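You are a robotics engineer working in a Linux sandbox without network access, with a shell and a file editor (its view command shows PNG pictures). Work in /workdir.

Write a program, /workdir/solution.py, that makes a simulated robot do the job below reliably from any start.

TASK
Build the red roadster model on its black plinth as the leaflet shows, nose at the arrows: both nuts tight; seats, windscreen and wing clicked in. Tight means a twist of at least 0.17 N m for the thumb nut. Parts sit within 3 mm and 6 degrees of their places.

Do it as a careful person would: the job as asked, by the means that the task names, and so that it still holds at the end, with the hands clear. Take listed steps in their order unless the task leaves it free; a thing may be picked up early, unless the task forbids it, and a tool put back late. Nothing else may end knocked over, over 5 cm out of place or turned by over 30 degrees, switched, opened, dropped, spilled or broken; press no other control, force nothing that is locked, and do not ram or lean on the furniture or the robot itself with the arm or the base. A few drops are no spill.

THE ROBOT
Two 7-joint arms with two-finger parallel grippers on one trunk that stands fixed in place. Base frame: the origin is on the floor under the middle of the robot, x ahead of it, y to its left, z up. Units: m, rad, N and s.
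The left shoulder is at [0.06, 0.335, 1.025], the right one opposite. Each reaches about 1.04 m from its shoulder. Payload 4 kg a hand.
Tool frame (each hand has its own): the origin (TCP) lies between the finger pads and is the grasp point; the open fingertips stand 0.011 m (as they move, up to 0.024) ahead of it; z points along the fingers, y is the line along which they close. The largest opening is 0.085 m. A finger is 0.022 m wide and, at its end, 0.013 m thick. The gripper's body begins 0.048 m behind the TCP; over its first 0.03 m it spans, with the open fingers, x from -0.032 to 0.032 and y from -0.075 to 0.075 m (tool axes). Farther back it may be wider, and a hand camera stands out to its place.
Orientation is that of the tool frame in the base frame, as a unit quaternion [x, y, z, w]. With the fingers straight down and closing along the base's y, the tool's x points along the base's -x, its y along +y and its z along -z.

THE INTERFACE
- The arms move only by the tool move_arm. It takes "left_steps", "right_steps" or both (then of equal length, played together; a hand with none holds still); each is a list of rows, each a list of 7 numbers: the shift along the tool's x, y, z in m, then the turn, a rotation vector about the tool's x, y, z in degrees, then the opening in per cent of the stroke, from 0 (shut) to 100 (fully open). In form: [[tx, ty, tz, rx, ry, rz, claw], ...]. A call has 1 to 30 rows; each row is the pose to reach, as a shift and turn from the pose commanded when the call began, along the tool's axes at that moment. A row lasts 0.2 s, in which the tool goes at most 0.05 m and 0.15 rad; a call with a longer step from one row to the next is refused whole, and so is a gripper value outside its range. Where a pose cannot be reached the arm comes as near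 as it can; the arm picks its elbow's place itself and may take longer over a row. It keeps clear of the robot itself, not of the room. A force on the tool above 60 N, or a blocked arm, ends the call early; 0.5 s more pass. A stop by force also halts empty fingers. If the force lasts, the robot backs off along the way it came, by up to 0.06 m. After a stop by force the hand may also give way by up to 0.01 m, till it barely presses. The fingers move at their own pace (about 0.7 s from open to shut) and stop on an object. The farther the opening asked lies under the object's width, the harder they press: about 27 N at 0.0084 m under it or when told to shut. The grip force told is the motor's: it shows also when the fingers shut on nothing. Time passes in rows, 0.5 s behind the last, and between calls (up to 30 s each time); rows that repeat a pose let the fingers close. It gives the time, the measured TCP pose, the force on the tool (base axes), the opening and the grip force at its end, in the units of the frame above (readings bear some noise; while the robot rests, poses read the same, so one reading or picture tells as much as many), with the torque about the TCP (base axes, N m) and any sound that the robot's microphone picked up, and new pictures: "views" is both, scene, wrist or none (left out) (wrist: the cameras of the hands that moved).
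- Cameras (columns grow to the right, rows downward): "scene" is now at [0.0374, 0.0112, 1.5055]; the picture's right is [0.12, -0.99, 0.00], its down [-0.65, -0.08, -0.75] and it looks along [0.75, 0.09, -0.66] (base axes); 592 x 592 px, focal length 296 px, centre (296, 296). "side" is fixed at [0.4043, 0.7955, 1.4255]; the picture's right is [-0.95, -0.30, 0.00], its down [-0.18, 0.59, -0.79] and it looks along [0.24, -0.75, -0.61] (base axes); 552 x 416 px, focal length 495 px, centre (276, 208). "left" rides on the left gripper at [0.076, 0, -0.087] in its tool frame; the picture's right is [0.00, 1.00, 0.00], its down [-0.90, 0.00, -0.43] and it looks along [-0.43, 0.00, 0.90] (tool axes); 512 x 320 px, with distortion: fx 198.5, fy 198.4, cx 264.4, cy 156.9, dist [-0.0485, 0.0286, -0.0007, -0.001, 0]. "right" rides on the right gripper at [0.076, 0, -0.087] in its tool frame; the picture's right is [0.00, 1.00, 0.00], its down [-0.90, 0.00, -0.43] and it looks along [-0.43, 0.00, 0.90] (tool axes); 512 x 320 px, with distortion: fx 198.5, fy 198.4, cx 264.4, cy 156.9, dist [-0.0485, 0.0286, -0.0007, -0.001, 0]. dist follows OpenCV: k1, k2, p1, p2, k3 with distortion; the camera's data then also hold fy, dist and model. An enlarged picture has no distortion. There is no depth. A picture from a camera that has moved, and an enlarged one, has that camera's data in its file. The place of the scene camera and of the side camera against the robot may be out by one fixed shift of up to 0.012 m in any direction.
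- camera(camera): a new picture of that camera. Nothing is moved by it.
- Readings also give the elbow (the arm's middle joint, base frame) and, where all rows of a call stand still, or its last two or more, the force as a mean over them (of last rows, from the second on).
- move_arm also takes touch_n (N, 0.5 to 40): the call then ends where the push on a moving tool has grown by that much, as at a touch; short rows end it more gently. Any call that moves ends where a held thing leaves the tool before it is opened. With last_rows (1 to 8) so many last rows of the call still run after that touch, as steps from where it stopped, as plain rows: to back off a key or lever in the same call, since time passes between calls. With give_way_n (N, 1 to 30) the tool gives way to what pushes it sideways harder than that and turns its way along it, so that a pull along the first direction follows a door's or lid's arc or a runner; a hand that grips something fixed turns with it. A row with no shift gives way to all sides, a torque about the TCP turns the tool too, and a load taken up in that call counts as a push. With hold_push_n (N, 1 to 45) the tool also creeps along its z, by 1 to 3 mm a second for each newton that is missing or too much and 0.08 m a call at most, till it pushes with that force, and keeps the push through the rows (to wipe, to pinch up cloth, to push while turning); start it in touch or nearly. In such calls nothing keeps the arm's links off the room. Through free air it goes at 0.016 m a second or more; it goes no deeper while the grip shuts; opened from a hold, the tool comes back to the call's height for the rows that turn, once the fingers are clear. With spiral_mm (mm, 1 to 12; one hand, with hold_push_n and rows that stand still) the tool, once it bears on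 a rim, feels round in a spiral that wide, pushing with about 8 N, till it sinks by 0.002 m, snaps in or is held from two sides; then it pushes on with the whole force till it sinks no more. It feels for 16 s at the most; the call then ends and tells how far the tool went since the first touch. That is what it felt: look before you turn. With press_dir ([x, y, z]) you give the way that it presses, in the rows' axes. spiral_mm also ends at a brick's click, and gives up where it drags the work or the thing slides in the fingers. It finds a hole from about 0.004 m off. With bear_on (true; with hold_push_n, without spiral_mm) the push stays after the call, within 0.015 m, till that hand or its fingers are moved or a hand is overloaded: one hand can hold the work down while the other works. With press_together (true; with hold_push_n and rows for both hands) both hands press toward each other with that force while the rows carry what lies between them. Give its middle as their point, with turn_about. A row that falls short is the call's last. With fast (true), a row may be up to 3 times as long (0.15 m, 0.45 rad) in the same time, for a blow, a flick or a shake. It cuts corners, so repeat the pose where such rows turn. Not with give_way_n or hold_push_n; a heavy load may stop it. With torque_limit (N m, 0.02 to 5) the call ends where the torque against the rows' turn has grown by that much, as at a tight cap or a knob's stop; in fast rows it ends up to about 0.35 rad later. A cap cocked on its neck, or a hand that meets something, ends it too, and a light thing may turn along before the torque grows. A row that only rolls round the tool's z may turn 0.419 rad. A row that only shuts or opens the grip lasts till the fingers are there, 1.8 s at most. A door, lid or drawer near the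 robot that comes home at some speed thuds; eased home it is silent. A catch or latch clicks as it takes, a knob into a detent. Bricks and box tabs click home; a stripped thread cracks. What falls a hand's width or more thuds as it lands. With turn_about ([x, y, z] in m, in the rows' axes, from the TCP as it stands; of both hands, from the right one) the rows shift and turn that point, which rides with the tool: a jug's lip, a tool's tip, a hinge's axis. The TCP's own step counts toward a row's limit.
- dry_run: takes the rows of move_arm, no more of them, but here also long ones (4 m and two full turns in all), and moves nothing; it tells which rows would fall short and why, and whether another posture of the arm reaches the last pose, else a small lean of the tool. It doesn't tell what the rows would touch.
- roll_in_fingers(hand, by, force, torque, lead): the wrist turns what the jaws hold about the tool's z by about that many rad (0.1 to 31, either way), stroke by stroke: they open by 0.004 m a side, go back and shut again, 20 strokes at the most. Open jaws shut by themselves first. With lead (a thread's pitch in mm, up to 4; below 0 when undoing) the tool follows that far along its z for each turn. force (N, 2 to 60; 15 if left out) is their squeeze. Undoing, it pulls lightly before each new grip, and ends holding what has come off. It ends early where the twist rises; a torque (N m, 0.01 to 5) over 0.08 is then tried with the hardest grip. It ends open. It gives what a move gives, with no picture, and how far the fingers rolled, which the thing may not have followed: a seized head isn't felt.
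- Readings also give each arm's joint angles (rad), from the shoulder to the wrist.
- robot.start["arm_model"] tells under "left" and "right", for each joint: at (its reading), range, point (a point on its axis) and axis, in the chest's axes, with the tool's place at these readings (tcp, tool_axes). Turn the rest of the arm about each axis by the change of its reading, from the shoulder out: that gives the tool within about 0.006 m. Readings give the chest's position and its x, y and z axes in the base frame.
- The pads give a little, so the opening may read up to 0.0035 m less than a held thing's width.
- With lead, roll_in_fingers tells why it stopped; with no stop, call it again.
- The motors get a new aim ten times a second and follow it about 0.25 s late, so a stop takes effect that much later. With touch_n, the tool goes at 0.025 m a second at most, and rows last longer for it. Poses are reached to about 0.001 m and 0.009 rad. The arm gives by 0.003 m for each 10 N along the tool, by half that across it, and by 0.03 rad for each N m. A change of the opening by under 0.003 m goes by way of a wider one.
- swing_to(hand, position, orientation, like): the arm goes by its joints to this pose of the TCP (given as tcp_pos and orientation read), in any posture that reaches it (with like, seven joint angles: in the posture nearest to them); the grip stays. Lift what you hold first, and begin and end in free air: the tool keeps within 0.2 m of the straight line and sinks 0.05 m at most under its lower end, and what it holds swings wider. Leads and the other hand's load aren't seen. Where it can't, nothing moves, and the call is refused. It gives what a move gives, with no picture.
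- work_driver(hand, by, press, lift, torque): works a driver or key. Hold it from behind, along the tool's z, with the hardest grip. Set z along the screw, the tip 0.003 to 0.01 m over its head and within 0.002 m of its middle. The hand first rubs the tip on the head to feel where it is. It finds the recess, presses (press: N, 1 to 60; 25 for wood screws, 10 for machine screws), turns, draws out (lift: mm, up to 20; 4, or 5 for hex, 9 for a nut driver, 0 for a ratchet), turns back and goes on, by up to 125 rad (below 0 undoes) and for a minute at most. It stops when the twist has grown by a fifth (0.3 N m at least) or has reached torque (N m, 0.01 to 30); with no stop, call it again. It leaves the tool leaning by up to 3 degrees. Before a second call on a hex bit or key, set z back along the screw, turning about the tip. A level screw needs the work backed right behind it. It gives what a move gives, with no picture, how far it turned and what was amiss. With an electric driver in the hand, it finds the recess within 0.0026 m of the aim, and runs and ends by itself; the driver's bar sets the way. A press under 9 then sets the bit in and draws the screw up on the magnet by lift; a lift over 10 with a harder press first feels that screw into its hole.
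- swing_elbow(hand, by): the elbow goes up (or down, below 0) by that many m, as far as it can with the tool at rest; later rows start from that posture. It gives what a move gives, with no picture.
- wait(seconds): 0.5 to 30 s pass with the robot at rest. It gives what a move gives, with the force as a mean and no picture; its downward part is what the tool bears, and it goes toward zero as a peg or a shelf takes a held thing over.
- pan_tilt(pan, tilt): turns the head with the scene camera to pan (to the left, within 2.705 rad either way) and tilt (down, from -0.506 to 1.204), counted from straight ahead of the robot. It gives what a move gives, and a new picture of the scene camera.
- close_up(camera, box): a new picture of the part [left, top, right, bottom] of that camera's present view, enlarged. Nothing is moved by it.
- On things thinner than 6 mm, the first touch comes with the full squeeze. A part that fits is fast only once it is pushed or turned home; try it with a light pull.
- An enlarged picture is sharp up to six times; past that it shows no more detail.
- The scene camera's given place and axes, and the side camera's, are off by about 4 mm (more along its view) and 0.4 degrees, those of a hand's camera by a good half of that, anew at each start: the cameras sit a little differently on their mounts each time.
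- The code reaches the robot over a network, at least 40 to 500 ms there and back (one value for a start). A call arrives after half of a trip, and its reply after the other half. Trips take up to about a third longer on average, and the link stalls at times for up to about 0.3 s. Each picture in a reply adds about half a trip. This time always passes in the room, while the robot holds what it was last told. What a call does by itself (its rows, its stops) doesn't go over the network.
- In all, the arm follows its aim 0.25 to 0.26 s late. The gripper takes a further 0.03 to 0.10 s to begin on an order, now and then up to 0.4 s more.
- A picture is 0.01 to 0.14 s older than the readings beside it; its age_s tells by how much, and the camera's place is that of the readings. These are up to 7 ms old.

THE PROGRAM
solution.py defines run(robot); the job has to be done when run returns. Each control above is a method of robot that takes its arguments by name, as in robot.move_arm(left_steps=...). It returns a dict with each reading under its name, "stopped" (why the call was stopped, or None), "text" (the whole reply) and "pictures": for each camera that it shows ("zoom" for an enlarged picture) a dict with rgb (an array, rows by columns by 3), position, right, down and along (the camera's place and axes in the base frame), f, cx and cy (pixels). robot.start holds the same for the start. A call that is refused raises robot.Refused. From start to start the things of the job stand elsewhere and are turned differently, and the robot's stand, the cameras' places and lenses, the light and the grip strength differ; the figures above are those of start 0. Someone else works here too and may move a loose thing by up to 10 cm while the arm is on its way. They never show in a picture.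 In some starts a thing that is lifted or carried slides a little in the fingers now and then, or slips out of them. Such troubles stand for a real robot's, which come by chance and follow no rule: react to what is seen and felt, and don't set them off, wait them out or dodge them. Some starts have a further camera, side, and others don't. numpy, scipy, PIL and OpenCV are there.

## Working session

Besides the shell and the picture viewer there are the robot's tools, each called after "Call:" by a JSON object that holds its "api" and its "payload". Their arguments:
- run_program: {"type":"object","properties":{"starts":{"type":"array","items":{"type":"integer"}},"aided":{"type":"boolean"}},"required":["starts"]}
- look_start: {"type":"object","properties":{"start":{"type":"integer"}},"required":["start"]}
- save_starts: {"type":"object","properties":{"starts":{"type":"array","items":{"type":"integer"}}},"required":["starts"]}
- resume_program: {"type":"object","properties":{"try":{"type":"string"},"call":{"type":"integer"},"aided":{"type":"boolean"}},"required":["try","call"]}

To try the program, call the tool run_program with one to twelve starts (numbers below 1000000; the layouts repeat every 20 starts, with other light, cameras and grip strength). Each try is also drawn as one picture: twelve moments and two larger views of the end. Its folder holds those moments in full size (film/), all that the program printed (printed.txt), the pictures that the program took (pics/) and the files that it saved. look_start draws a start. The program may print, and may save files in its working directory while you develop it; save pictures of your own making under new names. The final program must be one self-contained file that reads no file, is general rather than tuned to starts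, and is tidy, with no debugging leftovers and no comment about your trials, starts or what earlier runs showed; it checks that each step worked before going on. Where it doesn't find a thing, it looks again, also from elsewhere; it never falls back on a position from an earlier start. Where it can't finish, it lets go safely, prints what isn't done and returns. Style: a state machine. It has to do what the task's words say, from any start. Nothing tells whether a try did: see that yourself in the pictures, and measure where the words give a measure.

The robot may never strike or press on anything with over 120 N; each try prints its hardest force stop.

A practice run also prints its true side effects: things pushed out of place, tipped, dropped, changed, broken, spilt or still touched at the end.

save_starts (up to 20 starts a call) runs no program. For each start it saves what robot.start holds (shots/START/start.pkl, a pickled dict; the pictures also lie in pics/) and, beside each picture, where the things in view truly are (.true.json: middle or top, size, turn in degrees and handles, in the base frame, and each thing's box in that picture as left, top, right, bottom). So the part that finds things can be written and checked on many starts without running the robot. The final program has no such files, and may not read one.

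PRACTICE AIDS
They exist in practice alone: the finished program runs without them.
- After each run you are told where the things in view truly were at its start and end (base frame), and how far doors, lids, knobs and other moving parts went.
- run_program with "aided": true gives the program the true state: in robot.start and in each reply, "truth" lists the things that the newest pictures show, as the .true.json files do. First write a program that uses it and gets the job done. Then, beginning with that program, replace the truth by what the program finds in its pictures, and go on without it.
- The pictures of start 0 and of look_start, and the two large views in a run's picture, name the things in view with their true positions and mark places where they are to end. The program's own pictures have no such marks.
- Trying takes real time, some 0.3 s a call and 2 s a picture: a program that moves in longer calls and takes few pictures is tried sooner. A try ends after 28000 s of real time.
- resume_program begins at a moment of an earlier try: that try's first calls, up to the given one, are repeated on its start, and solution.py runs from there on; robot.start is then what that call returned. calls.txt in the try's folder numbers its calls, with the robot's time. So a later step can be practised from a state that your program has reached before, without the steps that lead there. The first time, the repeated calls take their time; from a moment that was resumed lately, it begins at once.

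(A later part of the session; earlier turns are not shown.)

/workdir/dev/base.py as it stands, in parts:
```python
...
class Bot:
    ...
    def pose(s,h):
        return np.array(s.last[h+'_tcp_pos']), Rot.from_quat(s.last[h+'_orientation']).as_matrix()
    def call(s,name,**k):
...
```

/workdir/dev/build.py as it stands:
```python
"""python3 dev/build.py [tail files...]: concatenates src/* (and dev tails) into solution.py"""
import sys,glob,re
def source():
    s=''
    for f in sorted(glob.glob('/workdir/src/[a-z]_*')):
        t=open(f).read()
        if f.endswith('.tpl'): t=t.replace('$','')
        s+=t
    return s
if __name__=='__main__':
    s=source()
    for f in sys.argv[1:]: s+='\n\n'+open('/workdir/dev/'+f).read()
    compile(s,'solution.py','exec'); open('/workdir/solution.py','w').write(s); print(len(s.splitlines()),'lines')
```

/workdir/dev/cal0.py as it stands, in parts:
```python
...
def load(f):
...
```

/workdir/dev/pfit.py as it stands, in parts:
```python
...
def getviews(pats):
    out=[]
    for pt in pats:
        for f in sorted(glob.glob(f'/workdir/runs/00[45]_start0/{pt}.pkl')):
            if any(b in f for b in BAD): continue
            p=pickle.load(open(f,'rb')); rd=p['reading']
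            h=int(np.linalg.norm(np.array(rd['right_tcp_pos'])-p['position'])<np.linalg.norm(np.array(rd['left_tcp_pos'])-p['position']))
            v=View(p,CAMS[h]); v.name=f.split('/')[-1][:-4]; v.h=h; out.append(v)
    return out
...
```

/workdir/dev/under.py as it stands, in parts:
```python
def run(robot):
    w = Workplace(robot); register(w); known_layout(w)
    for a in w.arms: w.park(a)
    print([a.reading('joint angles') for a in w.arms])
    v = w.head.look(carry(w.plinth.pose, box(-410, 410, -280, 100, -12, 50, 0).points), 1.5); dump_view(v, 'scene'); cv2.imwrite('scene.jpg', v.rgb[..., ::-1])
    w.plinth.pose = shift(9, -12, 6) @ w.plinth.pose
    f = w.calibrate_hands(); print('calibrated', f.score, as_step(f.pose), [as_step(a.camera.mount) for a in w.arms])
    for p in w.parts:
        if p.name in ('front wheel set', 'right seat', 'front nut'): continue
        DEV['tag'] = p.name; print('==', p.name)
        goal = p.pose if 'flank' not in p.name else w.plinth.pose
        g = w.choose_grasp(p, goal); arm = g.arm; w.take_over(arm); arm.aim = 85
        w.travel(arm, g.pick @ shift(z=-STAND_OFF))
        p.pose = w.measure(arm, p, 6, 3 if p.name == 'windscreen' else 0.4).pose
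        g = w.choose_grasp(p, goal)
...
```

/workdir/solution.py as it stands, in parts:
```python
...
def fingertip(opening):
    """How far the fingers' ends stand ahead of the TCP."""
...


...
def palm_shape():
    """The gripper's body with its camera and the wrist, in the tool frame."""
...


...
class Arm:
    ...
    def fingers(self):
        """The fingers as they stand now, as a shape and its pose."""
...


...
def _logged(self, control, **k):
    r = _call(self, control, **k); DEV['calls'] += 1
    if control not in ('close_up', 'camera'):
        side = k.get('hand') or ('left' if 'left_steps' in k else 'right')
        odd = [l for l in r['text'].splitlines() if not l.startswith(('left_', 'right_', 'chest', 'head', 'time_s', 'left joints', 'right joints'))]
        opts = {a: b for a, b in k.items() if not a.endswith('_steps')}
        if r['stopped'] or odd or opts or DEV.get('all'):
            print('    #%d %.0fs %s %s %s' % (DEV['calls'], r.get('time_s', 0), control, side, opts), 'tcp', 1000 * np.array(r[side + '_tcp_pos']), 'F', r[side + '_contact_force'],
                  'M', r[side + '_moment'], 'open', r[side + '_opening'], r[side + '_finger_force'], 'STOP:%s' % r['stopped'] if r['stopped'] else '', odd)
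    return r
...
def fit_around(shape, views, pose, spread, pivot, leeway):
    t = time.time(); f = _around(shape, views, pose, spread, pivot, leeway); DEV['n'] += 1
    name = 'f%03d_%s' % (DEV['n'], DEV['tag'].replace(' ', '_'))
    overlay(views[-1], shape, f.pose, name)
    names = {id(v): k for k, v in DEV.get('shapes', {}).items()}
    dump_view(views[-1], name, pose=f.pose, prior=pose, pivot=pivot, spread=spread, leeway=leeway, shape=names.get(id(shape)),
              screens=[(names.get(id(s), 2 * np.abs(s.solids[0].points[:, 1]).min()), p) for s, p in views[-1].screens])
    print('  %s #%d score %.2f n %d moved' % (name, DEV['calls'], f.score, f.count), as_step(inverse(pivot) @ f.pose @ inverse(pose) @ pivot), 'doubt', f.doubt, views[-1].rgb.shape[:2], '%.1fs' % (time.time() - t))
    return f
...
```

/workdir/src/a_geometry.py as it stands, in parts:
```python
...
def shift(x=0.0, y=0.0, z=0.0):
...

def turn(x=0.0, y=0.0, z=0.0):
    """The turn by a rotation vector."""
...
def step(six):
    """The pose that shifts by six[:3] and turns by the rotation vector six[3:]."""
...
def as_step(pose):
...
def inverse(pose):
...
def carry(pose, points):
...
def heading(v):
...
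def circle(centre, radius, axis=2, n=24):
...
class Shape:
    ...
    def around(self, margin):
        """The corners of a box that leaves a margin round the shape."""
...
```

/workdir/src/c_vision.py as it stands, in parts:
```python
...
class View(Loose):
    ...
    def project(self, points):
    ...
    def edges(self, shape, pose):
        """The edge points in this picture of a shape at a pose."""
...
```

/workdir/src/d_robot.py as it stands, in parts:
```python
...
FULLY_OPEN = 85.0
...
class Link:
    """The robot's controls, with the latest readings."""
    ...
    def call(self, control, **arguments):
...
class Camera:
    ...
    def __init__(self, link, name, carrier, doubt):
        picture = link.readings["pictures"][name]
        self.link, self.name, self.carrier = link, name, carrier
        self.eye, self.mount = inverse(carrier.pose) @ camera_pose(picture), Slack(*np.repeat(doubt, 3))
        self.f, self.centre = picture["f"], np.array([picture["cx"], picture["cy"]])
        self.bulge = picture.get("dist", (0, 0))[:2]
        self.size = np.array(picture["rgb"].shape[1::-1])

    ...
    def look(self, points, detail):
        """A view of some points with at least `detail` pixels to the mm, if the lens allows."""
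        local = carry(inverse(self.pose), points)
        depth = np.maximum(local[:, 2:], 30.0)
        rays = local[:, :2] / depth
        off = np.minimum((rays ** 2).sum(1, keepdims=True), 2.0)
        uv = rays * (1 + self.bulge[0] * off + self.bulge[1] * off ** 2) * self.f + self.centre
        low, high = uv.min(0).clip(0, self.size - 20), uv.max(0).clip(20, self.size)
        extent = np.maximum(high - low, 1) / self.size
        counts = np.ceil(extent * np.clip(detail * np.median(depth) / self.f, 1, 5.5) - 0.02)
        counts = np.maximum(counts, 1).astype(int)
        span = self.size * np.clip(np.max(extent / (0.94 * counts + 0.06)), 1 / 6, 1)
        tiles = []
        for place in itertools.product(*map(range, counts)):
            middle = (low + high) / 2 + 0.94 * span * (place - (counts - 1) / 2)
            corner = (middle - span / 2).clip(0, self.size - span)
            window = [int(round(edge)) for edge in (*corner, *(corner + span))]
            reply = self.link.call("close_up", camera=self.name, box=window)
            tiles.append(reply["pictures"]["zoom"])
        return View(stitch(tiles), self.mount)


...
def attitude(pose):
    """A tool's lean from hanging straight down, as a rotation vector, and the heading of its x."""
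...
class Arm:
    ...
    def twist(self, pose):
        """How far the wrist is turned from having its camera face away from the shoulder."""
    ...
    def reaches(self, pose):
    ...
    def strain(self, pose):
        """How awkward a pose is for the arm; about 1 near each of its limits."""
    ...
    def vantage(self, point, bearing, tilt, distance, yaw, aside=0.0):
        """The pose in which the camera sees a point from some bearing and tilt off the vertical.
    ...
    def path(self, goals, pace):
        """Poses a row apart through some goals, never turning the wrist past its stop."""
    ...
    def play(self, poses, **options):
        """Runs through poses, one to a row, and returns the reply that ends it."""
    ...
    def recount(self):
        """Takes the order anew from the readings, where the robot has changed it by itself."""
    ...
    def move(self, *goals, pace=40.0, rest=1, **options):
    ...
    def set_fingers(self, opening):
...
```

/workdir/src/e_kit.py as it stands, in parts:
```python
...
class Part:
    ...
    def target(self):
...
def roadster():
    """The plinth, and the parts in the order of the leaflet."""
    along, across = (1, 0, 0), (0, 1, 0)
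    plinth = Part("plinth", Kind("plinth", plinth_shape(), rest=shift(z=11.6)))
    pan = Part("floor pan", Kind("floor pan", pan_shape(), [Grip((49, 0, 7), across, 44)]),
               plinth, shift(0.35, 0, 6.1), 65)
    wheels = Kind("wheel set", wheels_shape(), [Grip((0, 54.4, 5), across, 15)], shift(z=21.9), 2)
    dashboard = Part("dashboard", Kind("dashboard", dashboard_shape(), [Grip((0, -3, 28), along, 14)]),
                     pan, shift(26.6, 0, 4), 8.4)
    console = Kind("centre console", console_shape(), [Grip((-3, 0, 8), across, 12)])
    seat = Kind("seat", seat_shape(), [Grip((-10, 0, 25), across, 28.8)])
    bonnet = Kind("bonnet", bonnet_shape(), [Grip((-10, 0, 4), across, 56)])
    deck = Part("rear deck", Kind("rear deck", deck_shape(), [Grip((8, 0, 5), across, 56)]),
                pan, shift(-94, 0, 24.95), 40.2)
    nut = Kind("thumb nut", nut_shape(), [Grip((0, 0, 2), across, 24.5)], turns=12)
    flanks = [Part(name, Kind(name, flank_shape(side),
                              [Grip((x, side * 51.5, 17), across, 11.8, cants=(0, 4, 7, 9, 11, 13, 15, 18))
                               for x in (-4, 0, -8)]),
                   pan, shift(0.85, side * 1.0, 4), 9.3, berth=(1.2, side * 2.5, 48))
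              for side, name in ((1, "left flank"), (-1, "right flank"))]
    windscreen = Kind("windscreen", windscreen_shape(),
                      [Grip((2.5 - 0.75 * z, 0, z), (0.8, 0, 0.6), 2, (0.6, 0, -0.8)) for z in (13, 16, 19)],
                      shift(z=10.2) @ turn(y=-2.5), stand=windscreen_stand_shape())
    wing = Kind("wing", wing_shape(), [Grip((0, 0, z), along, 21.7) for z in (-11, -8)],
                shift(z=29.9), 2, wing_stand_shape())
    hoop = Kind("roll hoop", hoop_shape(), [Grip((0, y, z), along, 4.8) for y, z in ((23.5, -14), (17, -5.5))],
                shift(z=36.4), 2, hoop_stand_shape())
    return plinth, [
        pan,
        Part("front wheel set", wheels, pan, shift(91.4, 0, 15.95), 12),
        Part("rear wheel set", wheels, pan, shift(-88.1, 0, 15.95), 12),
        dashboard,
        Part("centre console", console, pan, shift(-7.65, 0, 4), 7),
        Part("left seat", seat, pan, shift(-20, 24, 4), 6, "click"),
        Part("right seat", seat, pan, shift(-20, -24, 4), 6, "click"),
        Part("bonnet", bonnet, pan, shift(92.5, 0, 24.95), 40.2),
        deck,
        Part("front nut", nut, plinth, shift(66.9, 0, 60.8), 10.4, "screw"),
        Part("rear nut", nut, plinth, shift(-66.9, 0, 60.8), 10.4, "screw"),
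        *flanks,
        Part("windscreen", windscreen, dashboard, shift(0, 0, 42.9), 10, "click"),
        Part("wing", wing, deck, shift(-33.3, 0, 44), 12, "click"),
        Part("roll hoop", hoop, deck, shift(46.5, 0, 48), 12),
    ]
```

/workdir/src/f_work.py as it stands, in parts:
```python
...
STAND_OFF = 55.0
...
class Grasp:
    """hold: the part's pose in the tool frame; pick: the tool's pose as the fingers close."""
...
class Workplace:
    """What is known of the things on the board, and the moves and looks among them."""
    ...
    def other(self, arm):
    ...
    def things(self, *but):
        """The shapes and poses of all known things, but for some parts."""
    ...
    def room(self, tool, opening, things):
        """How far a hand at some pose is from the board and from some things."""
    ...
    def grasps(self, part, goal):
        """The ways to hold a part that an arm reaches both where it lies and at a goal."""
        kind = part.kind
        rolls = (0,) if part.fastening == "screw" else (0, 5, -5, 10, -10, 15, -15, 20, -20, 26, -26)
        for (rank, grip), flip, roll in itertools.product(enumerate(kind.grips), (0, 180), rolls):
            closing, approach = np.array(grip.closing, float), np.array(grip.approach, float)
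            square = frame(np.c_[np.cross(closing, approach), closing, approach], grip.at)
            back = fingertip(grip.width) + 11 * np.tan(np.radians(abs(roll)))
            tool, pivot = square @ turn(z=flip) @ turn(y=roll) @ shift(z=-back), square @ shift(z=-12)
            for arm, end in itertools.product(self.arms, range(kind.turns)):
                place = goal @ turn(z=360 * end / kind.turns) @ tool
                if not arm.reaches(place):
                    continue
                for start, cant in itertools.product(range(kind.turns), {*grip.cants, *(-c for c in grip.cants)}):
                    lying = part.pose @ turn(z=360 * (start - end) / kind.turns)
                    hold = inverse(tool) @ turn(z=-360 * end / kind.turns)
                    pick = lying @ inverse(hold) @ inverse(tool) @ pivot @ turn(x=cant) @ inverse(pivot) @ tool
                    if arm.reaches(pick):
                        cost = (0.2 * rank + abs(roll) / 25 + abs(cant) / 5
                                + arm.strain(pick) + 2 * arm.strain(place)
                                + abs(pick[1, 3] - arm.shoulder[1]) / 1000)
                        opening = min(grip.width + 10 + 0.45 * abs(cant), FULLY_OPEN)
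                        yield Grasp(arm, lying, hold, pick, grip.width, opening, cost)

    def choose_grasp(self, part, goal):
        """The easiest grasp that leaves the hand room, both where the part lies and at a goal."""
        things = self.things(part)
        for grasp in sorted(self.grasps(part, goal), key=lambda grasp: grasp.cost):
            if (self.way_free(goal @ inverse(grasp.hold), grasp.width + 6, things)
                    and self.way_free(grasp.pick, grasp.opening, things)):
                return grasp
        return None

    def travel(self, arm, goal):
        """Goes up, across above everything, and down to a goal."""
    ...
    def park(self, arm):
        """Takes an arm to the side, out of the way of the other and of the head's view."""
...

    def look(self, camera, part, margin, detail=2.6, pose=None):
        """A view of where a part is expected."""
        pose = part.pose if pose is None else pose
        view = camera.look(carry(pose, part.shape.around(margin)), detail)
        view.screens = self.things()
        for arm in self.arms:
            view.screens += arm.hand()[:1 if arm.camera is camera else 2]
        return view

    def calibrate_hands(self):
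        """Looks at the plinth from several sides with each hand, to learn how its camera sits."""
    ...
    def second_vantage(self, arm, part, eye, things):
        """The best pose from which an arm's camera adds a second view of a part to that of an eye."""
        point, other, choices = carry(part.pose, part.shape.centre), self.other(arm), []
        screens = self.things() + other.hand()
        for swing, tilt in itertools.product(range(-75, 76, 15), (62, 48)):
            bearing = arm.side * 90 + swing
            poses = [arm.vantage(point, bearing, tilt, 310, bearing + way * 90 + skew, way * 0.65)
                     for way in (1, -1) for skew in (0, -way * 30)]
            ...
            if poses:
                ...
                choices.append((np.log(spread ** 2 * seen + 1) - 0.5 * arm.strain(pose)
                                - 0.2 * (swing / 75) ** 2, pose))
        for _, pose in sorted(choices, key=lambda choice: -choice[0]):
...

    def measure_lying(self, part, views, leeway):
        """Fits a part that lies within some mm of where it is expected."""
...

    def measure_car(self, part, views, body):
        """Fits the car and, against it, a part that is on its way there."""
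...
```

```bash
cd /workdir && python3 - <<'E'
p='/workdir/src/f_work.py'; t=open(p).read()
a=t.index('            for arm, end in itertools.product(self.arms, range(kind.turns)):'); b=t.index('    def choose_grasp')
t=t[:a]+'''            for arm, end in itertools.product(self.arms, likenesses):
                if not arm.reaches(goal @ end @ tool):
                    continue
                for start, cant in itertools.product(likenesses, {*grip.cants, *(-c for c in grip.cants)}):
                    pick = part.pose @ start @ pivot @ turn(x=cant) @ inverse(pivot) @ tool
                    if arm.reaches(pick):
                        cost = (0.2 * rank + abs(roll) / 25 + abs(cant) / 5
                                + arm.strain(pick) + 2 * arm.strain(goal @ end @ tool)
                                + abs(pick[1, 3] - arm.shoulder[1]) / 1000)
                        yield Grasp(arm, part.pose @ start @ inverse(end), inverse(end @ tool), pick,
                                    grip.width, min(grip.width + 10 + 0.45 * abs(cant), FULLY_OPEN), cost)

'''+t[b:]
t=t.replace('''        kind = part.kind
        rolls''','''        kind = part.kind
        likenesses = [turn(z=360 * k / kind.turns) for k in range(kind.turns)]
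        rolls''')
t=t.replace('''    def look(self, camera, part, margin, detail=2.6, pose=None):
        """A view of where a part is expected."""
        pose = part.pose if pose is None else pose
        view = camera.look(carry(pose, part.shape.around(margin)), detail)
''','''    def look(self, camera, part, margin, detail=2.6, also=()):
        """A view of where a part is expected, and also of some other poses of it."""
        corners = [carry(pose, part.shape.around(margin)) for pose in (part.pose, *also)]
        view = camera.look(np.vstack(corners), detail)
''')
t=t.replace('''    def measure_car(''','''    def measure_held(self, part, views):
        """Fits a part that may have slid or turned a little in the fingers."""
        arm = part.base
        pivot = arm.pose @ shift(z=fingertip(arm.opening) - 8)
        return fit_around(part.shape, views, part.pose, (3, 0.5, 3, 0.8, 4, 0.8), pivot, (8, 0, 8, 0, 9, 0))

    def measure_car(''')
open(p,'w').write(t)
E
cat > dev/log.py <<'E'
# ---- development only: logging
import pickle, time, sys, os
np.set_printoptions(precision=2, suppress=True, linewidth=200)
DEV = dict(n=0, calls=0, tag='', t0=time.time())
def overlay(view, items, name):
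    im = np.ascontiguousarray(np.clip(view.rgb, 0, 255).astype(np.uint8))
    for k, (shape, pose) in enumerate(items):
        e = view.edges(shape, pose)
        if not len(e.index): continue
        for p, r in zip(view.project(carry(pose, e.points)), e.rim):
            cv2.circle(im, tuple(int(round(a * 16)) for a in p), 8, ((0, 255, 0) if r else (0, 200, 255)) if k == 0 else (255, 0, 255), -1, cv2.LINE_AA, 4)
    cv2.imwrite(name + '.jpg', im[..., ::-1])
def shape_name(s):
    for k, v in DEV.get('shapes', {}).items():
        if v is s: return k
    return 'palm' if s is palm_shape() else float(2 * np.abs(s.solids[0].points[:, 1]).min())
def dump_view(view, name, **extra):
    pickle.dump(dict(png=cv2.imencode('.png', np.clip(view.rgb, 0, 255).astype(np.uint8))[1], given=view.start, mount=step(view.joints[0][0].x),
                     f=view.f, centre=view.centre, screens=[(shape_name(s), p) for s, p in view.screens], **extra), open(name + '.pkl', 'wb'))
_call = Link.call
def _logged(self, control, **k):
    r = _call(self, control, **k); DEV['calls'] += 1
    if control not in ('close_up', 'camera'):
        side = k.get('hand') or ('left' if 'left_steps' in k else 'right')
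        odd = [l for l in r['text'].splitlines() if not l.startswith(('left_', 'right_', 'chest', 'head', 'time_s', 'left joints', 'right joints'))]
        odd = [l.replace("the force on the tool changed by as much as was asked; the commanded pose now lies on the row's line, as far along as the tool got", 'TOUCH') for l in odd]
        opts = {a: np.round(b, 2).tolist() if not isinstance(b, str) else b for a, b in k.items() if not a.endswith('_steps') and a != 'hand'}
        extra = {a: b for a, b in r.items() if not a.startswith(('left_', 'right_', 'chest', 'head', 'time_s', 'text', 'stopped', 'pictures'))}
        if r['stopped'] or odd or opts or DEV.get('all'):
            print('    #%d %.0fs %s %s %s' % (DEV['calls'], r.get('time_s', 0), control, side[0], opts), 1000 * np.array(r[side + '_tcp_pos']), 'F', r[side + '_contact_force'],
                  'M', r[side + '_moment'], 'open', r[side + '_opening'], r[side + '_finger_force'], odd, extra or '')
    return r
Link.call = _logged
def note(views, body, prior, pivot, others=(), **extra):
    DEV['n'] += 1; name = 'f%03d_%s' % (DEV['n'], DEV['tag'].replace(' ', '_'))
    for k, v in enumerate(views):
        overlay(v, [(body.shape, body.pose), *others], name + '_%d' % k)
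        if not getattr(v, 'dumped', None): dump_view(v, name + '_%d' % k, pose=body.pose, prior=prior, pivot=pivot, shape=shape_name(body.shape), **extra); v.dumped = name
    print('  %s #%d score %.2f n %d moved' % (name, DEV['calls'], body.score, body.count), as_step(inverse(pivot) @ body.pose @ inverse(prior) @ pivot), [v.rgb.shape[:2] for v in views])
_around = fit_around
def fit_around(shape, views, pose, spread, pivot, leeway):
    f = _around(shape, views, pose, spread, pivot, leeway); note(views, f, pose, pivot, spread=spread, leeway=leeway); return f
_car = Workplace.measure_car
def _measure_car(self, part, views, body):
    before, prior = self.plinth.pose, body.pose; bodies = _car(self, part, views, body)
    note(views, body, prior, prior, [(b.shape, b.pose) for b in bodies.values()])
    print('    car moved', as_step(inverse(before) @ self.plinth.pose), 'views', [v.joints[-1][0].x[:3] for v in views], 'host %.2f/%d' % (bodies[part.host].score, bodies[part.host].count),
          'part vs target', as_step(inverse(part.target) @ body.pose))
    return bodies
Workplace.measure_car = _measure_car
def register(w):
    DEV['shapes'] = {p.kind.name: p.shape for p in (w.plinth, *w.parts)}
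    DEV['shapes'].update({p.kind.name + ' stand': p.kind.stand for p in w.parts if p.kind.stand})
def at(x, y, z): return shift(x, y, z) @ turn(z=90)
KNOWN = {'floor pan': (743.4, 39.7), 'front wheel set': (606.5, 393.3), 'rear wheel set': (766.5, 393.3), 'dashboard': (732.9, -172.65),
         'centre console': (629, -210.7), 'left seat': (559, -185.4), 'right seat': (559, -253.4), 'bonnet': (563.5, 292.66),
         'rear deck': (656.65, 288.8), 'front nut': (618, -320.8), 'rear nut': (556, -320.8), 'left flank': (882.55, 208.5),
         'right flank': (792.1, -127.5), 'windscreen': (732.9, -238.7), 'wing': (733, -315.65), 'roll hoop': (746.3, 289.5)}
def known_layout(w):
    w.plinth.put(at(597.47, 39.34, 759.55))
    for p in w.parts:
        spot = at(*KNOWN[p.name], 748); p.put(spot @ p.kind.rest)
        if p.kind.stand: w.stands[p.kind] = spot
def checkpoint(w, start, name):
    everything = {id(x): x.name for x in (*w.arms, w.plinth, *w.parts)}
    pickle.dump(dict(start=start, calls=DEV['calls'], parts={p.name: (everything.get(id(p.base)), p.offset) for p in (w.plinth, *w.parts)}, head=(w.head.pose, w.head.camera.mount.x),
                     arms=[(a.order, a.trust, a.aim, a.camera.mount.x) for a in w.arms], stands={k.name: p for k, p in w.stands.items()}), open('cp_%s.pkl' % name.replace(' ', '_'), 'wb'))
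def slim(start):
    s = dict(start); s['pictures'] = {k: {**p, 'rgb': np.zeros(p['rgb'].shape[:2] + (0,), np.uint8)} for k, p in start['pictures'].items()}; return s
def restore(robot, path, make):
    d = pickle.load(open(path, 'rb'))
    class Fake: start = d['start']
    job = make(Fake); w = job.work; w.link.robot = robot; w.link.readings.update(robot.start); DEV['calls'] = d['calls']
    everything = {x.name: x for x in (*w.arms, w.plinth, *w.parts)}
    for p in (w.plinth, *w.parts): p.base, p.offset = everything.get(d['parts'][p.name][0]), d['parts'][p.name][1]
    for a, (a.order, a.trust, a.aim, a.camera.mount.x) in zip(w.arms, d['arms']): pass
    w.head.pose, w.head.camera.mount.x = d['head']
    w.stands = {p.kind: d['stands'][p.kind.name] for p in w.parts if p.kind.name in d['stands']}
    return job, d['start']
E
cat > dev/asm1.py <<'E'
class Job:
    def __init__(self, robot): self.work = Workplace(robot)

def gap(part): return as_step(inverse(part.target) @ part.pose)

def do_part(w, p):
    DEV['tag'] = p.name; print('==', p.name, '#%d' % DEV['calls'], '%.0fs real' % (time.time() - DEV['t0']))
    g = w.choose_grasp(p, p.target); arm = g.arm; other = w.other(arm); w.park(other); p.put(g.lying)
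    entry = inverse(p.pose) @ g.pick
    print('   grasp', arm.name, 'cost %.2f' % g.cost, 'lean', attitude(g.pick)[0], attitude(p.target @ inverse(g.hold)), 'tip', carry(inverse(g.hold), (0, 0, fingertip(g.width))))
    arm.aim = 85; views = []
    if p.kind.stand:
        point = carry(p.pose, p.shape.centre)
        poses = [arm.vantage(point, yaw, 35, 230, yaw) for yaw in attitude(g.pick)[1] + np.array([65, -65, 115, -115])]
        w.travel(arm, min(filter(arm.reaches, poses), key=arm.strain)); views.append(w.look(arm.camera, p, 10))
    w.travel(arm, g.pick @ shift(z=-STAND_OFF)); views.append(w.look(arm.camera, p, 10))
    b = w.measure_lying(p, views, 6)
    if b.score < 0.5: print('LOST'); return False
    p.put(b.pose); pick = p.pose @ entry
    arm.aim = g.opening; arm.move(pick @ shift(z=-30), rest=2)
    arm.move(pick, pace=5, touch_n=6); print('   miss', as_step(inverse(pick) @ arm.pose))
    arm.set_fingers(0); print('   width', g.width, arm.opening, 'F', arm.force)
    p.put(arm.pose @ g.hold, arm)
    arm.move(shift(*25 * p.pose[:3, 2]) @ arm.order, pace=4, touch_n=20)
    hover = p.berth or (0, 0, p.depth)
    w.travel(arm, p.target @ shift(*hover) @ shift(z=12) @ inverse(p.offset))
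    print('   carried', arm.opening, 'F', arm.force)
    v = w.second_vantage(other, p, arm.camera.pose[:3, 3], w.things()); other.aim = 85
    print('   witness', v[:3, 3], attitude(v), heading((v @ other.camera.eye)[:3, 3] - p.pose[:3, 3])); w.travel(other, v); print('   witness miss', as_step(inverse(v) @ other.pose))
    def measure():
        views = [w.look(a.camera, p, 20, 2.6 if p.shape.size.max() < 200 else 2.0, [p.target]) for a in (arm, other)]
        b = w.measure_held(p, views); w.measure_car(p, views, b); p.put(b.pose, arm)
    measure()
    at = lambda x, y, z: p.target @ shift(x, y, z) @ inverse(p.offset)
    DEV['all'] = True
    if p.berth: arm.move(at(*p.berth), at(*p.berth[:2], p.depth + 3), pace=4, touch_n=5)
    arm.move(at(0, 0, p.depth + 2.5), pace=4); print('   before', gap(p))
    over = 12 if p.name in ('wing', 'roll hoop') else 2.5
    for attempt in range(8):
        before = gap(p)[2]
        arm.move(at(0, 0, -over), pace=1.0 if p.depth < 20 else 1.5, touch_n=5); print('   gap', gap(p))
        if gap(p)[2] < 0.7 - over + 2.5 or before - gap(p)[2] < 0.5: break
    down = lambda: [float(x) for x in -arm.pose[2, :3]]
    if gap(p)[2] > p.depth - 1.5 and p.fastening != 'screw':
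        measure(); arm.play([arm.order] * 2, hold_push_n=12, spiral_mm=3, press_dir=down()); print('   gap', gap(p))
    if p.fastening == 'screw':
        measure()
        for k in range(6):
            r = w.link.call('roll_in_fingers', hand=arm.name, by=6.3 if k < 2 else 25, force=15, torque=0.21, lead=1.0); arm.recount(); print('   gap', gap(p))
            if k < 2: 
                views = [w.look(a.camera, p, 20, 2.6, [p.target]) for a in (arm, other)]
                fit_around(p.shape, views, p.target @ shift(z=gap(p)[2]), (1, 1, 3, 1, 1, 0), p.target, (1, 1, 6, 0, 0, 0))
            if r['stopped'] or 'tight' in r['text'] or 'rose' in r['text']: break
        arm.aim = arm.opening
    else:
        for force in ((8, 16, 28) if p.fastening else (8,)):
            r = arm.play([arm.order] * 8, hold_push_n=force, press_dir=down()); print('   gap', gap(p))
            if 'click' in r['text']: break
        arm.move(shift(*0.15 * arm.force) @ arm.pose if False else arm.pose); print('   gap', gap(p))
    p.put(p.pose if p.name in ('wing', 'roll hoop') else p.target, p.host)
    arm.set_fingers(g.width + 6); DEV['all'] = False
    arm.move(arm.order @ shift(z=-30), pace=5, touch_n=8); arm.aim = 85 if w.room(arm.order @ shift(z=-25), 85, w.things()) > 2 else arm.aim; arm.move(arm.order @ shift(z=-25), rest=2)
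    views = [w.look(a.camera, p, 20, 2.6 if p.shape.size.max() < 200 else 2.0) for a in (arm, other)]
    b = fit_around(p.shape, views, p.pose, (2, 2, 3, 2, 2, 2), p.pose @ shift(*p.shape.centre), (2, 2, 8, 0, 0, 0)); w.measure_car(p, views, b); p.put(b.pose, p.host)
    return abs(gap(p)[2]) < 3 or p.name in ('wing', 'roll hoop') or p.fastening == 'screw'

RESUME = None
def run(robot):
    if RESUME:
        job, start = restore(robot, RESUME, Job); w = job.work; register(w)
    else:
        start = slim(robot.start); w = Job(robot).work; register(w); known_layout(w)
        for a in w.arms: w.park(a)
        w.plinth.put(shift(9, -12, 6) @ w.plinth.pose)
        f = w.calibrate_hands(); print('calibrated', f.score, as_step(f.pose), [a.camera.mount.x for a in w.arms])
    for p in w.parts:
        if p.fitted: continue
        checkpoint(w, start, p.name)
        if not do_part(w, p): print('FAILED', p.name); break
    for a in w.arms: w.park(a)
    print('done %.0fs real' % (time.time() - DEV['t0']))
E
cat > /tmp/plan.py <<'E'
import sys,pickle,time; sys.path.insert(0,'/workdir/dev')
import build
exec(build.source()); exec(open('/workdir/dev/log.py').read())
class R: start=pickle.load(open('/workdir/shots/0/start.pkl','rb'))
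t=time.time(); w=Workplace(R); known_layout(w); print('%.1f'%(time.time()-t))
class FakeArm: pass
for p in w.parts:
    t=time.time(); g=w.choose_grasp(p,p.target)
    if g is None: print(p.name,'NONE'); p.put(p.target,p.host); continue
    place=p.target@inverse(g.hold)
    print(p.name,g.arm.name,'cost %.2f'%g.cost,'lean',attitude(g.pick)[0],'yaw %.0f'%attitude(g.pick)[1],'| place',attitude(place)[0],'%.0f'%attitude(place)[1],'tip',carry(inverse(g.hold),(0,0,fingertip(g.width))),'standoff room %.1f'%w.room(g.pick@shift(z=-STAND_OFF),85,w.things()),'%.1fs'%(time.time()-t))
    tool=p.target@shift(*(p.berth or (0,0,p.depth)))@shift(z=12)@inverse(g.hold); arm=g.arm
    w.link.readings[arm.name+'_tcp_pos']=tool[:3,3]/1000; w.link.readings[arm.name+'_orientation']=Rotation.from_matrix(tool[:3,:3]).as_quat(); w.link.readings[arm.name+'_opening']=g.width/1000
    p.put(tool@g.hold,arm); t=time.time(); o=w.other(arm)
    v=w.second_vantage(o,p,arm.camera.pose[:3,3],w.things())
    print('      witness',None if v is None else (v[:3,3],attitude(v),'bearing %.0f'%heading((v@o.camera.eye)[:3,3]-p.pose[:3,3]),'twist %.0f'%o.twist(v)),'%.1fs'%(time.time()-t))
    p.put(p.target,p.host)
E
python3 /tmp/plan.py
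```

```text
0.7
floor pan left cost 1.32 lean [-10.   0.   0.] yaw -90 | place [-10.   0.   0.] -90 tip [49.34  0.    8.91] standoff room 6.0 0.2s
      witness (array([ 678.87,  -99.86, 1029.5 ]), (array([77.62, -4.5 ,  0.  ]), -40.3451143933613), 'bearing -60', 'twist -34') 0.4s
front wheel set left cost 0.30 lean [ 0. -0.  0.] yaw 90 | place [ 0. -0.  0.] -90 tip [ 0.  54.4  5. ] standoff room 6.0 0.2s
      witness (array([712.19,  17.44, 976.89]), (array([76.14, 15.74, -0.  ]), -25.345114393361303), 'bearing -45', 'twist -30') 0.3s
rear wheel set left cost 0.36 lean [ 0. -0.  0.] yaw -90 | place [ 0. -0.  0.] -90 tip [ 0.  54.4  5. ] standoff room 6.0 0.1s
      witness None 0.3s
dashboard right cost 0.52 lean [ 0. -5.  0.] yaw 0 | place [ 0. -5.  0.] 0 tip [-0.   -2.92 28.96] standoff room 6.0 0.1s
      witness (array([550.93, 231.74, 969.51]), (array([-88.87, -26.91,   0.  ]), 22.41256915775635), 'bearing 90', 'twist -3') 0.2s
centre console right cost 0.33 lean [ 0. -0.  0.] yaw 90 | place [ 0. -0.  0.] 90 tip [-3.  0.  8.] standoff room 6.0 0.1s
      witness None 0.3s
left seat right cost 0.29 lean [ 0. -0.  0.] yaw 90 | place [ 0. -0.  0.] 90 tip [-10.   0.  25.] standoff room 6.0 0.1s
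      witness (array([572.34, 195.63, 971.43]), (array([-92.81,  -2.99,   0.  ]), 7.4125691577563595), 'bearing 75', 'twist -11') 0.2s
right seat right cost 0.36 lean [ 0. -0.  0.] yaw 90 | place [ 0. -0.  0.] 90 tip [-10.   0.  25.] standoff room 6.0 0.1s
      witness (array([620.34, 195.63, 971.43]), (array([-92.81,  -2.99,   0.  ]), 7.4125691577563595), 'bearing 75', 'twist -10') 0.2s
bonnet left cost 0.30 lean [ 0. -0.  0.] yaw -90 | place [ 0. -0.  0.] -90 tip [-10.   0.   4.] standoff room 6.0 0.1s
      witness (array([ 441.69,   86.34, 1028.93]), (array([-24.44, -73.81,   0.  ]), -145.3451143933613), 'bearing -164', 'twist 135') 0.2s
rear deck left cost 0.33 lean [ 0. -0.  0.] yaw -90 | place [ 0. -0.  0.] -90 tip [8. 0. 5.] standoff room 6.0 0.1s
      witness None 0.3s
front nut right cost 0.84 lean [ 0. -0.  0.] yaw -0 | place [ 0. -0.  0.] 30 tip [0. 0. 2.] standoff room 6.0 0.2s
      witness (array([ 550.93,  275.58, 1005.56]), (array([-88.87, -26.91,   0.  ]), 22.41256915775635), 'bearing 90', 'twist -8') 0.2s
rear nut right cost 0.03 lean [ 0. -0.  0.] yaw -0 | place [ 0. -0.  0.] 30 tip [0. 0. 2.] standoff room 6.0 0.2s
      witness (array([ 550.93,  141.78, 1005.56]), (array([-88.87, -26.91,   0.  ]), 22.41256915775635), 'bearing 90', 'twist 8') 0.2s
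left flank left cost 3.42 lean [ -0. -11.   0.] yaw -90 | place [ 0. -0.  0.] -90 tip [-4.  51.5 17. ] standoff room 6.0 0.3s
      witness None 0.4s
right flank right cost 4.68 lean [ 10.11 -14.85   0.  ] yaw 91 | place [10.  0. -0.] 90 tip [ -4.34 -51.5   18.91] standoff room 6.0 0.2s
      witness (array([ 645.75,  216.19, 1013.88]), (array([-92.81,  -2.99,   0.  ]), 7.4125691577563595), 'bearing 66', 'twist -11') 0.4s
windscreen right cost 0.21 lean [39.37 -0.    0.  ] yaw 0 | place [36.87 -0.    0.  ] 0 tip [-7.25  0.   13.  ] standoff room 6.0 0.1s
      witness (array([ 516.7 ,  169.46, 1035.24]), (array([-68.89, -40.77,   0.  ]), 30.06855246998571), 'bearing 105', 'twist 12') 0.2s
wing right cost 0.12 lean [ 0. -0.  0.] yaw 0 | place [ 0. -0.  0.] 0 tip [  0.   0. -11.] standoff room 6.0 0.2s
      witness (array([ 550.93,   81.73, 1003.42]), (array([-88.87, -26.91,   0.  ]), 22.41256915775635), 'bearing 90', 'twist 16') 0.2s
roll hoop left cost 0.13 lean [ 0. -0.  0.] yaw 0 | place [ 0. -0.  0.] 0 tip [  0.   23.5 -14. ] standoff room 6.0 0.2s
      witness (array([ 550.08, -177.15, 1002.65]), (array([ 88.87, -26.91,   0.  ]), -22.412569157756362), 'bearing -90', 'twist -3') 0.2s
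```

```bash
cd /workdir && sed -i 's/bearing + way \* 90 + skew, way \* 0.65)/bearing + way * 90 + skew, -way * 0.65)/' src/f_work.py && python3 /tmp/plan.py | grep witness
```

```text
      witness (array([ 653.05, -180.55,  923.93]), (array([28.35,  6.52, -0.  ]), 18.85286300788064), 'bearing -60', 'twist 18') 0.6s
      witness (array([653.05, -89.07, 871.32]), (array([28.35,  6.52, -0.  ]), 18.85286300788064), 'bearing -60', 'twist 10') 0.4s
      witness (array([ 653.05, -268.57,  871.32]), (array([28.35,  6.52, -0.  ]), 18.85286300788064), 'bearing -60', 'twist 26') 0.3s
      witness (array([431.66, 204.6 , 899.34]), (array([-25.43, -10.49,   0.  ]), 55.220658844915285), 'bearing 120', 'twist 55') 0.3s
      witness (array([594.8 , 257.85, 867.27]), (array([-29.07,  -1.04,   0.  ]), -3.852863007880642), 'bearing 75', 'twist -12') 0.4s
      witness (array([358.78,  60.25, 901.26]), (array([-16.78, -21.8 ,   0.  ]), 85.22065884491529), 'bearing 150', 'twist 131') 0.4s
      witness (array([440.54, 144.01, 900.87]), (array([ -3.55, -27.28,   0.  ]), -130.2206588449153), 'bearing 165', 'twist -94') 0.4s
      witness (array([403.6 ,  13.02, 924.04]), (array([ 15.44, -24.65,   0.  ]), 116.14713699211936), 'bearing -164', 'twist 65') 0.4s
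      witness (array([ 417.61, -177.43,  945.67]), (array([  3.55, -27.28,   0.  ]), 130.2206588449153), 'bearing -165', 'twist 98') 0.4s
      witness (array([594.8 , 332.05, 913.99]), (array([-29.07,  -1.04,   0.  ]), -3.852863007880642), 'bearing 75', 'twist -19') 0.2s
      witness (array([402.46,  88.03, 913.51]), (array([-15.44, -24.65,   0.  ]), -116.14713699211937), 'bearing 165', 'twist -78') 0.2s
      witness (array([ 544.77, -186.47,  921.95]), (array([29.07, -1.04,  0.  ]), 3.852863007880639), 'bearing -85', 'twist 4') 0.5s
      witness (array([451.87, 156.17, 921.82]), (array([-15.44, -24.65,   0.  ]), -116.14713699211937), 'bearing 162', 'twist -96') 0.6s
      witness (array([488.91, 232.73, 958.57]), (array([-11.23, -12.46,   0.  ]), 23.961652372056584), 'bearing 105', 'twist 31') 0.5s
      witness (array([482.25, 106.61, 911.85]), (array([-24.65, -15.44,   0.  ]), 26.14713699211936), 'bearing 105', 'twist 43') 0.5s
      witness (array([ 535.53, -226.26,  911.87]), (array([27.81, -8.53,  0.  ]), -11.14713699211936), 'bearing -90', 'twist -6') 0.3s
```

```bash
cd /workdir && sed -i 's/range(-75, 76, 15), (62, 48)/range(-60, 61, 15), (62, 48)/; s/0.2 \* (swing \/ 75) \*\* 2/0.2 * (swing \/ 60) ** 2/' src/f_work.py && python3 /tmp/plan.py | grep -c None; cat >> dev/asm1.py <<'E'
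_run = run
def run(robot):
    import contextlib, traceback
    with open('log.txt', 'w', buffering=1) as f, contextlib.redirect_stdout(f):
        try: _run(robot)
        except Exception: traceback.print_exc(file=f)
    print(''.join(open('log.txt').readlines()[-3:])[-400:])
E
python3 dev/build.py log.py asm1.py
```

```text
0
1458 lines
```

Call:
{"api": "run_program", "payload": {"starts": [0,1,2,3]}}

```text
start 0: the program ran to its end; ended at 194 s after 122 calls; force stops 0; side effects: none; picture: runs/008_start0/film.png
truly, at the start (base frame, m): model floor pan middle [0.743, 0.04, 0.764], turned -90.0 degrees; model wheel set middle [0.606, 0.394, 0.77], turned -90.0 degrees; model wheel set middle [0.766, 0.394, 0.77], turned -90.0 degrees; model centre console middle [0.629, -0.21, 0.761], turned -90.0 degrees; model dashboard middle [0.733, -0.176, 0.769], turned -90.0 degrees; model bonnet middle [0.563, 0.29, 0.763], turned -90.0 degrees; model rear deck middle [0.656, 0.29, 0.763], turned -90.0 degrees; left model flank middle [0.836, 0.208, 0.773], turned -90.0 degrees; right model flank middle [0.838, -0.128, 0.773], turned -90.0 degrees; model roll hoop middle [0.746, 0.29, 0.768], turned -90.0 degrees; model seat middle [0.559, -0.185, 0.774], turned -90.0 degrees; model seat middle [0.559, -0.253, 0.774], turned -90.0 degrees; thumb nut middle [0.556, -0.32, 0.753], turned -90.0 degrees; thumb nut middle [0.618, -0.32, 0.753], turned -90.0 degrees; model windscreen middle [0.733, -0.246, 0.766], turned -90.0 degrees; model rear wing middle [0.733, -0.315, 0.765], turned -90.0 degrees
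truly, at the end (base frame, m): model floor pan middle [0.596, 0.04, 0.782], turned -90.0 degrees; model wheel set middle [0.635, 0.389, 0.77], turned -90.0 degrees; model wheel set middle [0.766, 0.394, 0.77], turned -90.0 degrees; model centre console middle [0.629, -0.21, 0.761], turned -90.0 degrees; model dashboard middle [0.733, -0.176, 0.769], turned -90.0 degrees; model bonnet middle [0.563, 0.29, 0.763], turned -90.0 degrees; model rear deck middle [0.656, 0.29, 0.763], turned -90.0 degrees; left model flank middle [0.836, 0.208, 0.773], turned -90.0 degrees; right model flank middle [0.838, -0.128, 0.773], turned -90.0 degrees; model roll hoop middle [0.746, 0.29, 0.768], turned -90.0 degrees; model seat middle [0.559, -0.185, 0.774], turned -90.0 degrees; model seat middle [0.559, -0.253, 0.774], turned -90.0 degrees; thumb nut middle [0.556, -0.32, 0.753], turned -90.0 degrees; thumb nut middle [0.618, -0.32, 0.753], turned -90.0 degrees; model windscreen middle [0.733, -0.246, 0.766], turned -90.0 degrees; model rear wing middle [0.733, -0.315, 0.765], turned -90.0 degrees
    car moved [ 0.08 -0.05  0.11  0.01 -0.    0.02] views [array([-0.33, -0.05,  0.01]), array([ 0.41,  0.11, -0.11])] host 0.76/1159 part vs target [-4.21  0.83 -7.69  0.36  0.12  0.36]
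FAILED front wheel set
done 236s real

start 1: the program ran to its end; ended at 423 s after 225 calls; force stops 0; side effects: none; picture: runs/008_start1/film.png
truly, at the start (base frame, m): model floor pan middle [0.743, 0.04, 0.764], turned -90.0 degrees; model wheel set middle [0.606, 0.394, 0.77], turned -90.0 degrees; model wheel set middle [0.766, 0.394, 0.77], turned -90.0 degrees; model centre console middle [0.629, -0.21, 0.761], turned -90.0 degrees; model dashboard middle [0.733, -0.176, 0.769], turned -90.0 degrees; model bonnet middle [0.563, 0.29, 0.763], turned -90.0 degrees; model rear deck middle [0.656, 0.29, 0.763], turned -90.0 degrees; left model flank middle [0.836, 0.208, 0.773], turned -90.0 degrees; right model flank middle [0.838, -0.128, 0.773], turned -90.0 degrees; model roll hoop middle [0.746, 0.29, 0.768], turned -90.0 degrees; model seat middle [0.559, -0.185, 0.774], turned -90.0 degrees; model seat middle [0.559, -0.253, 0.774], turned -90.0 degrees; thumb nut middle [0.556, -0.32, 0.753], turned -90.0 degrees; thumb nut middle [0.618, -0.32, 0.753], turned -90.0 degrees; model windscreen middle [0.733, -0.246, 0.766], turned -90.0 degrees; model rear wing middle [0.733, -0.315, 0.765], turned -90.0 degrees
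truly, at the end (base frame, m): model floor pan middle [0.597, 0.041, 0.782], turned -90.0 degrees; model wheel set middle [0.597, 0.133, 0.782], turned 90.0 degrees; model wheel set middle [0.597, -0.047, 0.782], turned -91.0 degrees; model centre console middle [0.598, 0.034, 0.783], turned -90.0 degrees; model dashboard middle [0.597, 0.065, 0.791], turned -90.0 degrees; model bonnet middle [0.592, 0.282, 0.763], turned -90.0 degrees; model rear deck middle [0.656, 0.29, 0.763], turned -90.0 degrees; left model flank middle [0.836, 0.208, 0.773], turned -90.0 degrees; right model flank middle [0.838, -0.128, 0.773], turned -90.0 degrees; model roll hoop middle [0.746, 0.29, 0.768], turned -90.0 degrees; model seat middle [0.573, 0.021, 0.796], turned -91.0 degrees; model seat middle [0.621, 0.022, 0.797], turned -90.0 degrees; thumb nut middle [0.556, -0.32, 0.753], turned -90.0 degrees; thumb nut middle [0.618, -0.32, 0.753], turned -90.0 degrees; model windscreen middle [0.734, -0.246, 0.766], turned -90.0 degrees; model rear wing middle [0.733, -0.315, 0.765], turned -90.0 degrees
LOST
FAILED bonnet
done 610s real

start 2: the program ran to its end; ended at 1070 s after 380 calls; force stops 0; side effects: rd flank near on the floor; picture: runs/008_start2/film.png
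truly, at the start (base frame, m): model floor pan middle [0.743, 0.04, 0.764], turned -90.0 degrees; model wheel set middle [0.606, 0.394, 0.77], turned -90.0 degrees; model wheel set middle [0.766, 0.394, 0.77], turned -90.0 degrees; model centre console middle [0.629, -0.21, 0.761], turned -90.0 degrees; model dashboard middle [0.733, -0.176, 0.769], turned -90.0 degrees; model bonnet middle [0.563, 0.29, 0.763], turned -90.0 degrees; model rear deck middle [0.656, 0.29, 0.763], turned -90.0 degrees; left model flank middle [0.836, 0.208, 0.773], turned -90.0 degrees; right model flank middle [0.838, -0.128, 0.773], turned -90.0 degrees; model roll hoop middle [0.746, 0.29, 0.768], turned -90.0 degrees; model seat middle [0.559, -0.185, 0.774], turned -90.0 degrees; model seat middle [0.559, -0.253, 0.774], turned -90.0 degrees; thumb nut middle [0.556, -0.32, 0.753], turned -90.0 degrees; thumb nut middle [0.618, -0.32, 0.753], turned -90.0 degrees; model windscreen middle [0.733, -0.246, 0.766], turned -90.0 degrees; model rear wing middle [0.733, -0.315, 0.765], turned -90.0 degrees
truly, at the end (base frame, m): model floor pan middle [0.597, 0.04, 0.782], turned -90.0 degrees; model wheel set middle [0.598, 0.132, 0.782], turned 90.0 degrees; model wheel set middle [0.598, -0.047, 0.782], turned -90.0 degrees; model centre console middle [0.597, 0.033, 0.783], turned -91.0 degrees; model dashboard middle [0.597, 0.064, 0.791], turned -90.0 degrees; model bonnet middle [0.597, 0.13, 0.806], turned -90.0 degrees; model rear deck middle [0.597, -0.053, 0.806], turned -90.0 degrees; left model flank middle [0.387, 0.0, 0.025], turned -107.0 degrees; right model flank middle [0.838, -0.128, 0.773], turned -90.0 degrees; model roll hoop middle [0.746, 0.29, 0.768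], turned -90.0 degrees; model seat middle [0.573, 0.021, 0.797], turned -90.0 degrees; model seat middle [0.621, 0.021, 0.797], turned -90.0 degrees; thumb nut middle [0.597, -0.027, 0.826], turned -87.0 degrees; thumb nut middle [0.597, 0.107, 0.826], turned -57.0 degrees; model windscreen middle [0.733, -0.247, 0.766], turned -90.0 degrees; model rear wing middle [0.733, -0.315, 0.765], turned -90.0 degrees
    car moved [-0.18  0.15  0.22  0.   -0.01 -0.1 ] views [array([ 0.37,  0.38, -0.16]), array([-0.35, -0.4 , -0.13])] host 0.11/965 part vs target [   -6.83 -3771.23     9.86    -0.21     0.12     0.08]
FAILED left flank
done 1946s real

start 3: the program ran to its end; ended at 1004 s after 342 calls; force stops 0; side effects: none; picture: runs/008_start3/film.png
truly, at the start (base frame, m): model floor pan middle [0.743, 0.04, 0.764], turned -90.0 degrees; model wheel set middle [0.606, 0.394, 0.77], turned -90.0 degrees; model wheel set middle [0.766, 0.394, 0.77], turned -90.0 degrees; model centre console middle [0.629, -0.21, 0.761], turned -90.0 degrees; model dashboard middle [0.733, -0.176, 0.769], turned -90.0 degrees; model bonnet middle [0.563, 0.29, 0.763], turned -90.0 degrees; model rear deck middle [0.656, 0.29, 0.763], turned -90.0 degrees; left model flank middle [0.836, 0.208, 0.773], turned -90.0 degrees; right model flank middle [0.838, -0.128, 0.773], turned -90.0 degrees; model roll hoop middle [0.746, 0.29, 0.768], turned -90.0 degrees; model seat middle [0.559, -0.185, 0.774], turned -90.0 degrees; model seat middle [0.559, -0.253, 0.774], turned -90.0 degrees; thumb nut middle [0.556, -0.32, 0.753], turned -90.0 degrees; thumb nut middle [0.618, -0.32, 0.753], turned -90.0 degrees; model windscreen middle [0.733, -0.246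, 0.766], turned -90.0 degrees; model rear wing middle [0.733, -0.315, 0.765], turned -90.0 degrees
truly, at the end (base frame, m): model floor pan middle [0.597, 0.039, 0.782], turned -90.0 degrees; model wheel set middle [0.598, 0.131, 0.782], turned 90.0 degrees; model wheel set middle [0.597, -0.049, 0.782], turned -90.0 degrees; model centre console middle [0.598, 0.032, 0.783], turned -89.0 degrees; model dashboard middle [0.597, 0.063, 0.791], turned -90.0 degrees; model bonnet middle [0.598, 0.129, 0.806], turned -90.0 degrees; model rear deck middle [0.597, -0.054, 0.806], turned -90.0 degrees; left model flank middle [0.837, 0.208, 0.773], turned -90.0 degrees; right model flank middle [0.838, -0.128, 0.773], turned -90.0 degrees; model roll hoop middle [0.746, 0.29, 0.768], turned -90.0 degrees; model seat middle [0.573, 0.019, 0.796], turned -91.0 degrees; model seat middle [0.621, 0.02, 0.797], turned -90.0 degrees; thumb nut middle [0.598, -0.027, 0.826], turned -80.0 degrees; thumb nut middle [0.598, 0.107, 0.826], turned -73.0 degrees; model windscreen middle [0.734, -0.247, 0.766], turned -90.0 degrees; model rear wing middle [0.733, -0.315, 0.765], turned -90.0 degrees
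    g = w.choose_grasp(p, p.target); arm = g.arm; other = w.other(arm); w.park(other); p.put(g.lying)
                                           ^^^^^
AttributeError: 'NoneType' object has no attribute 'arm'
```

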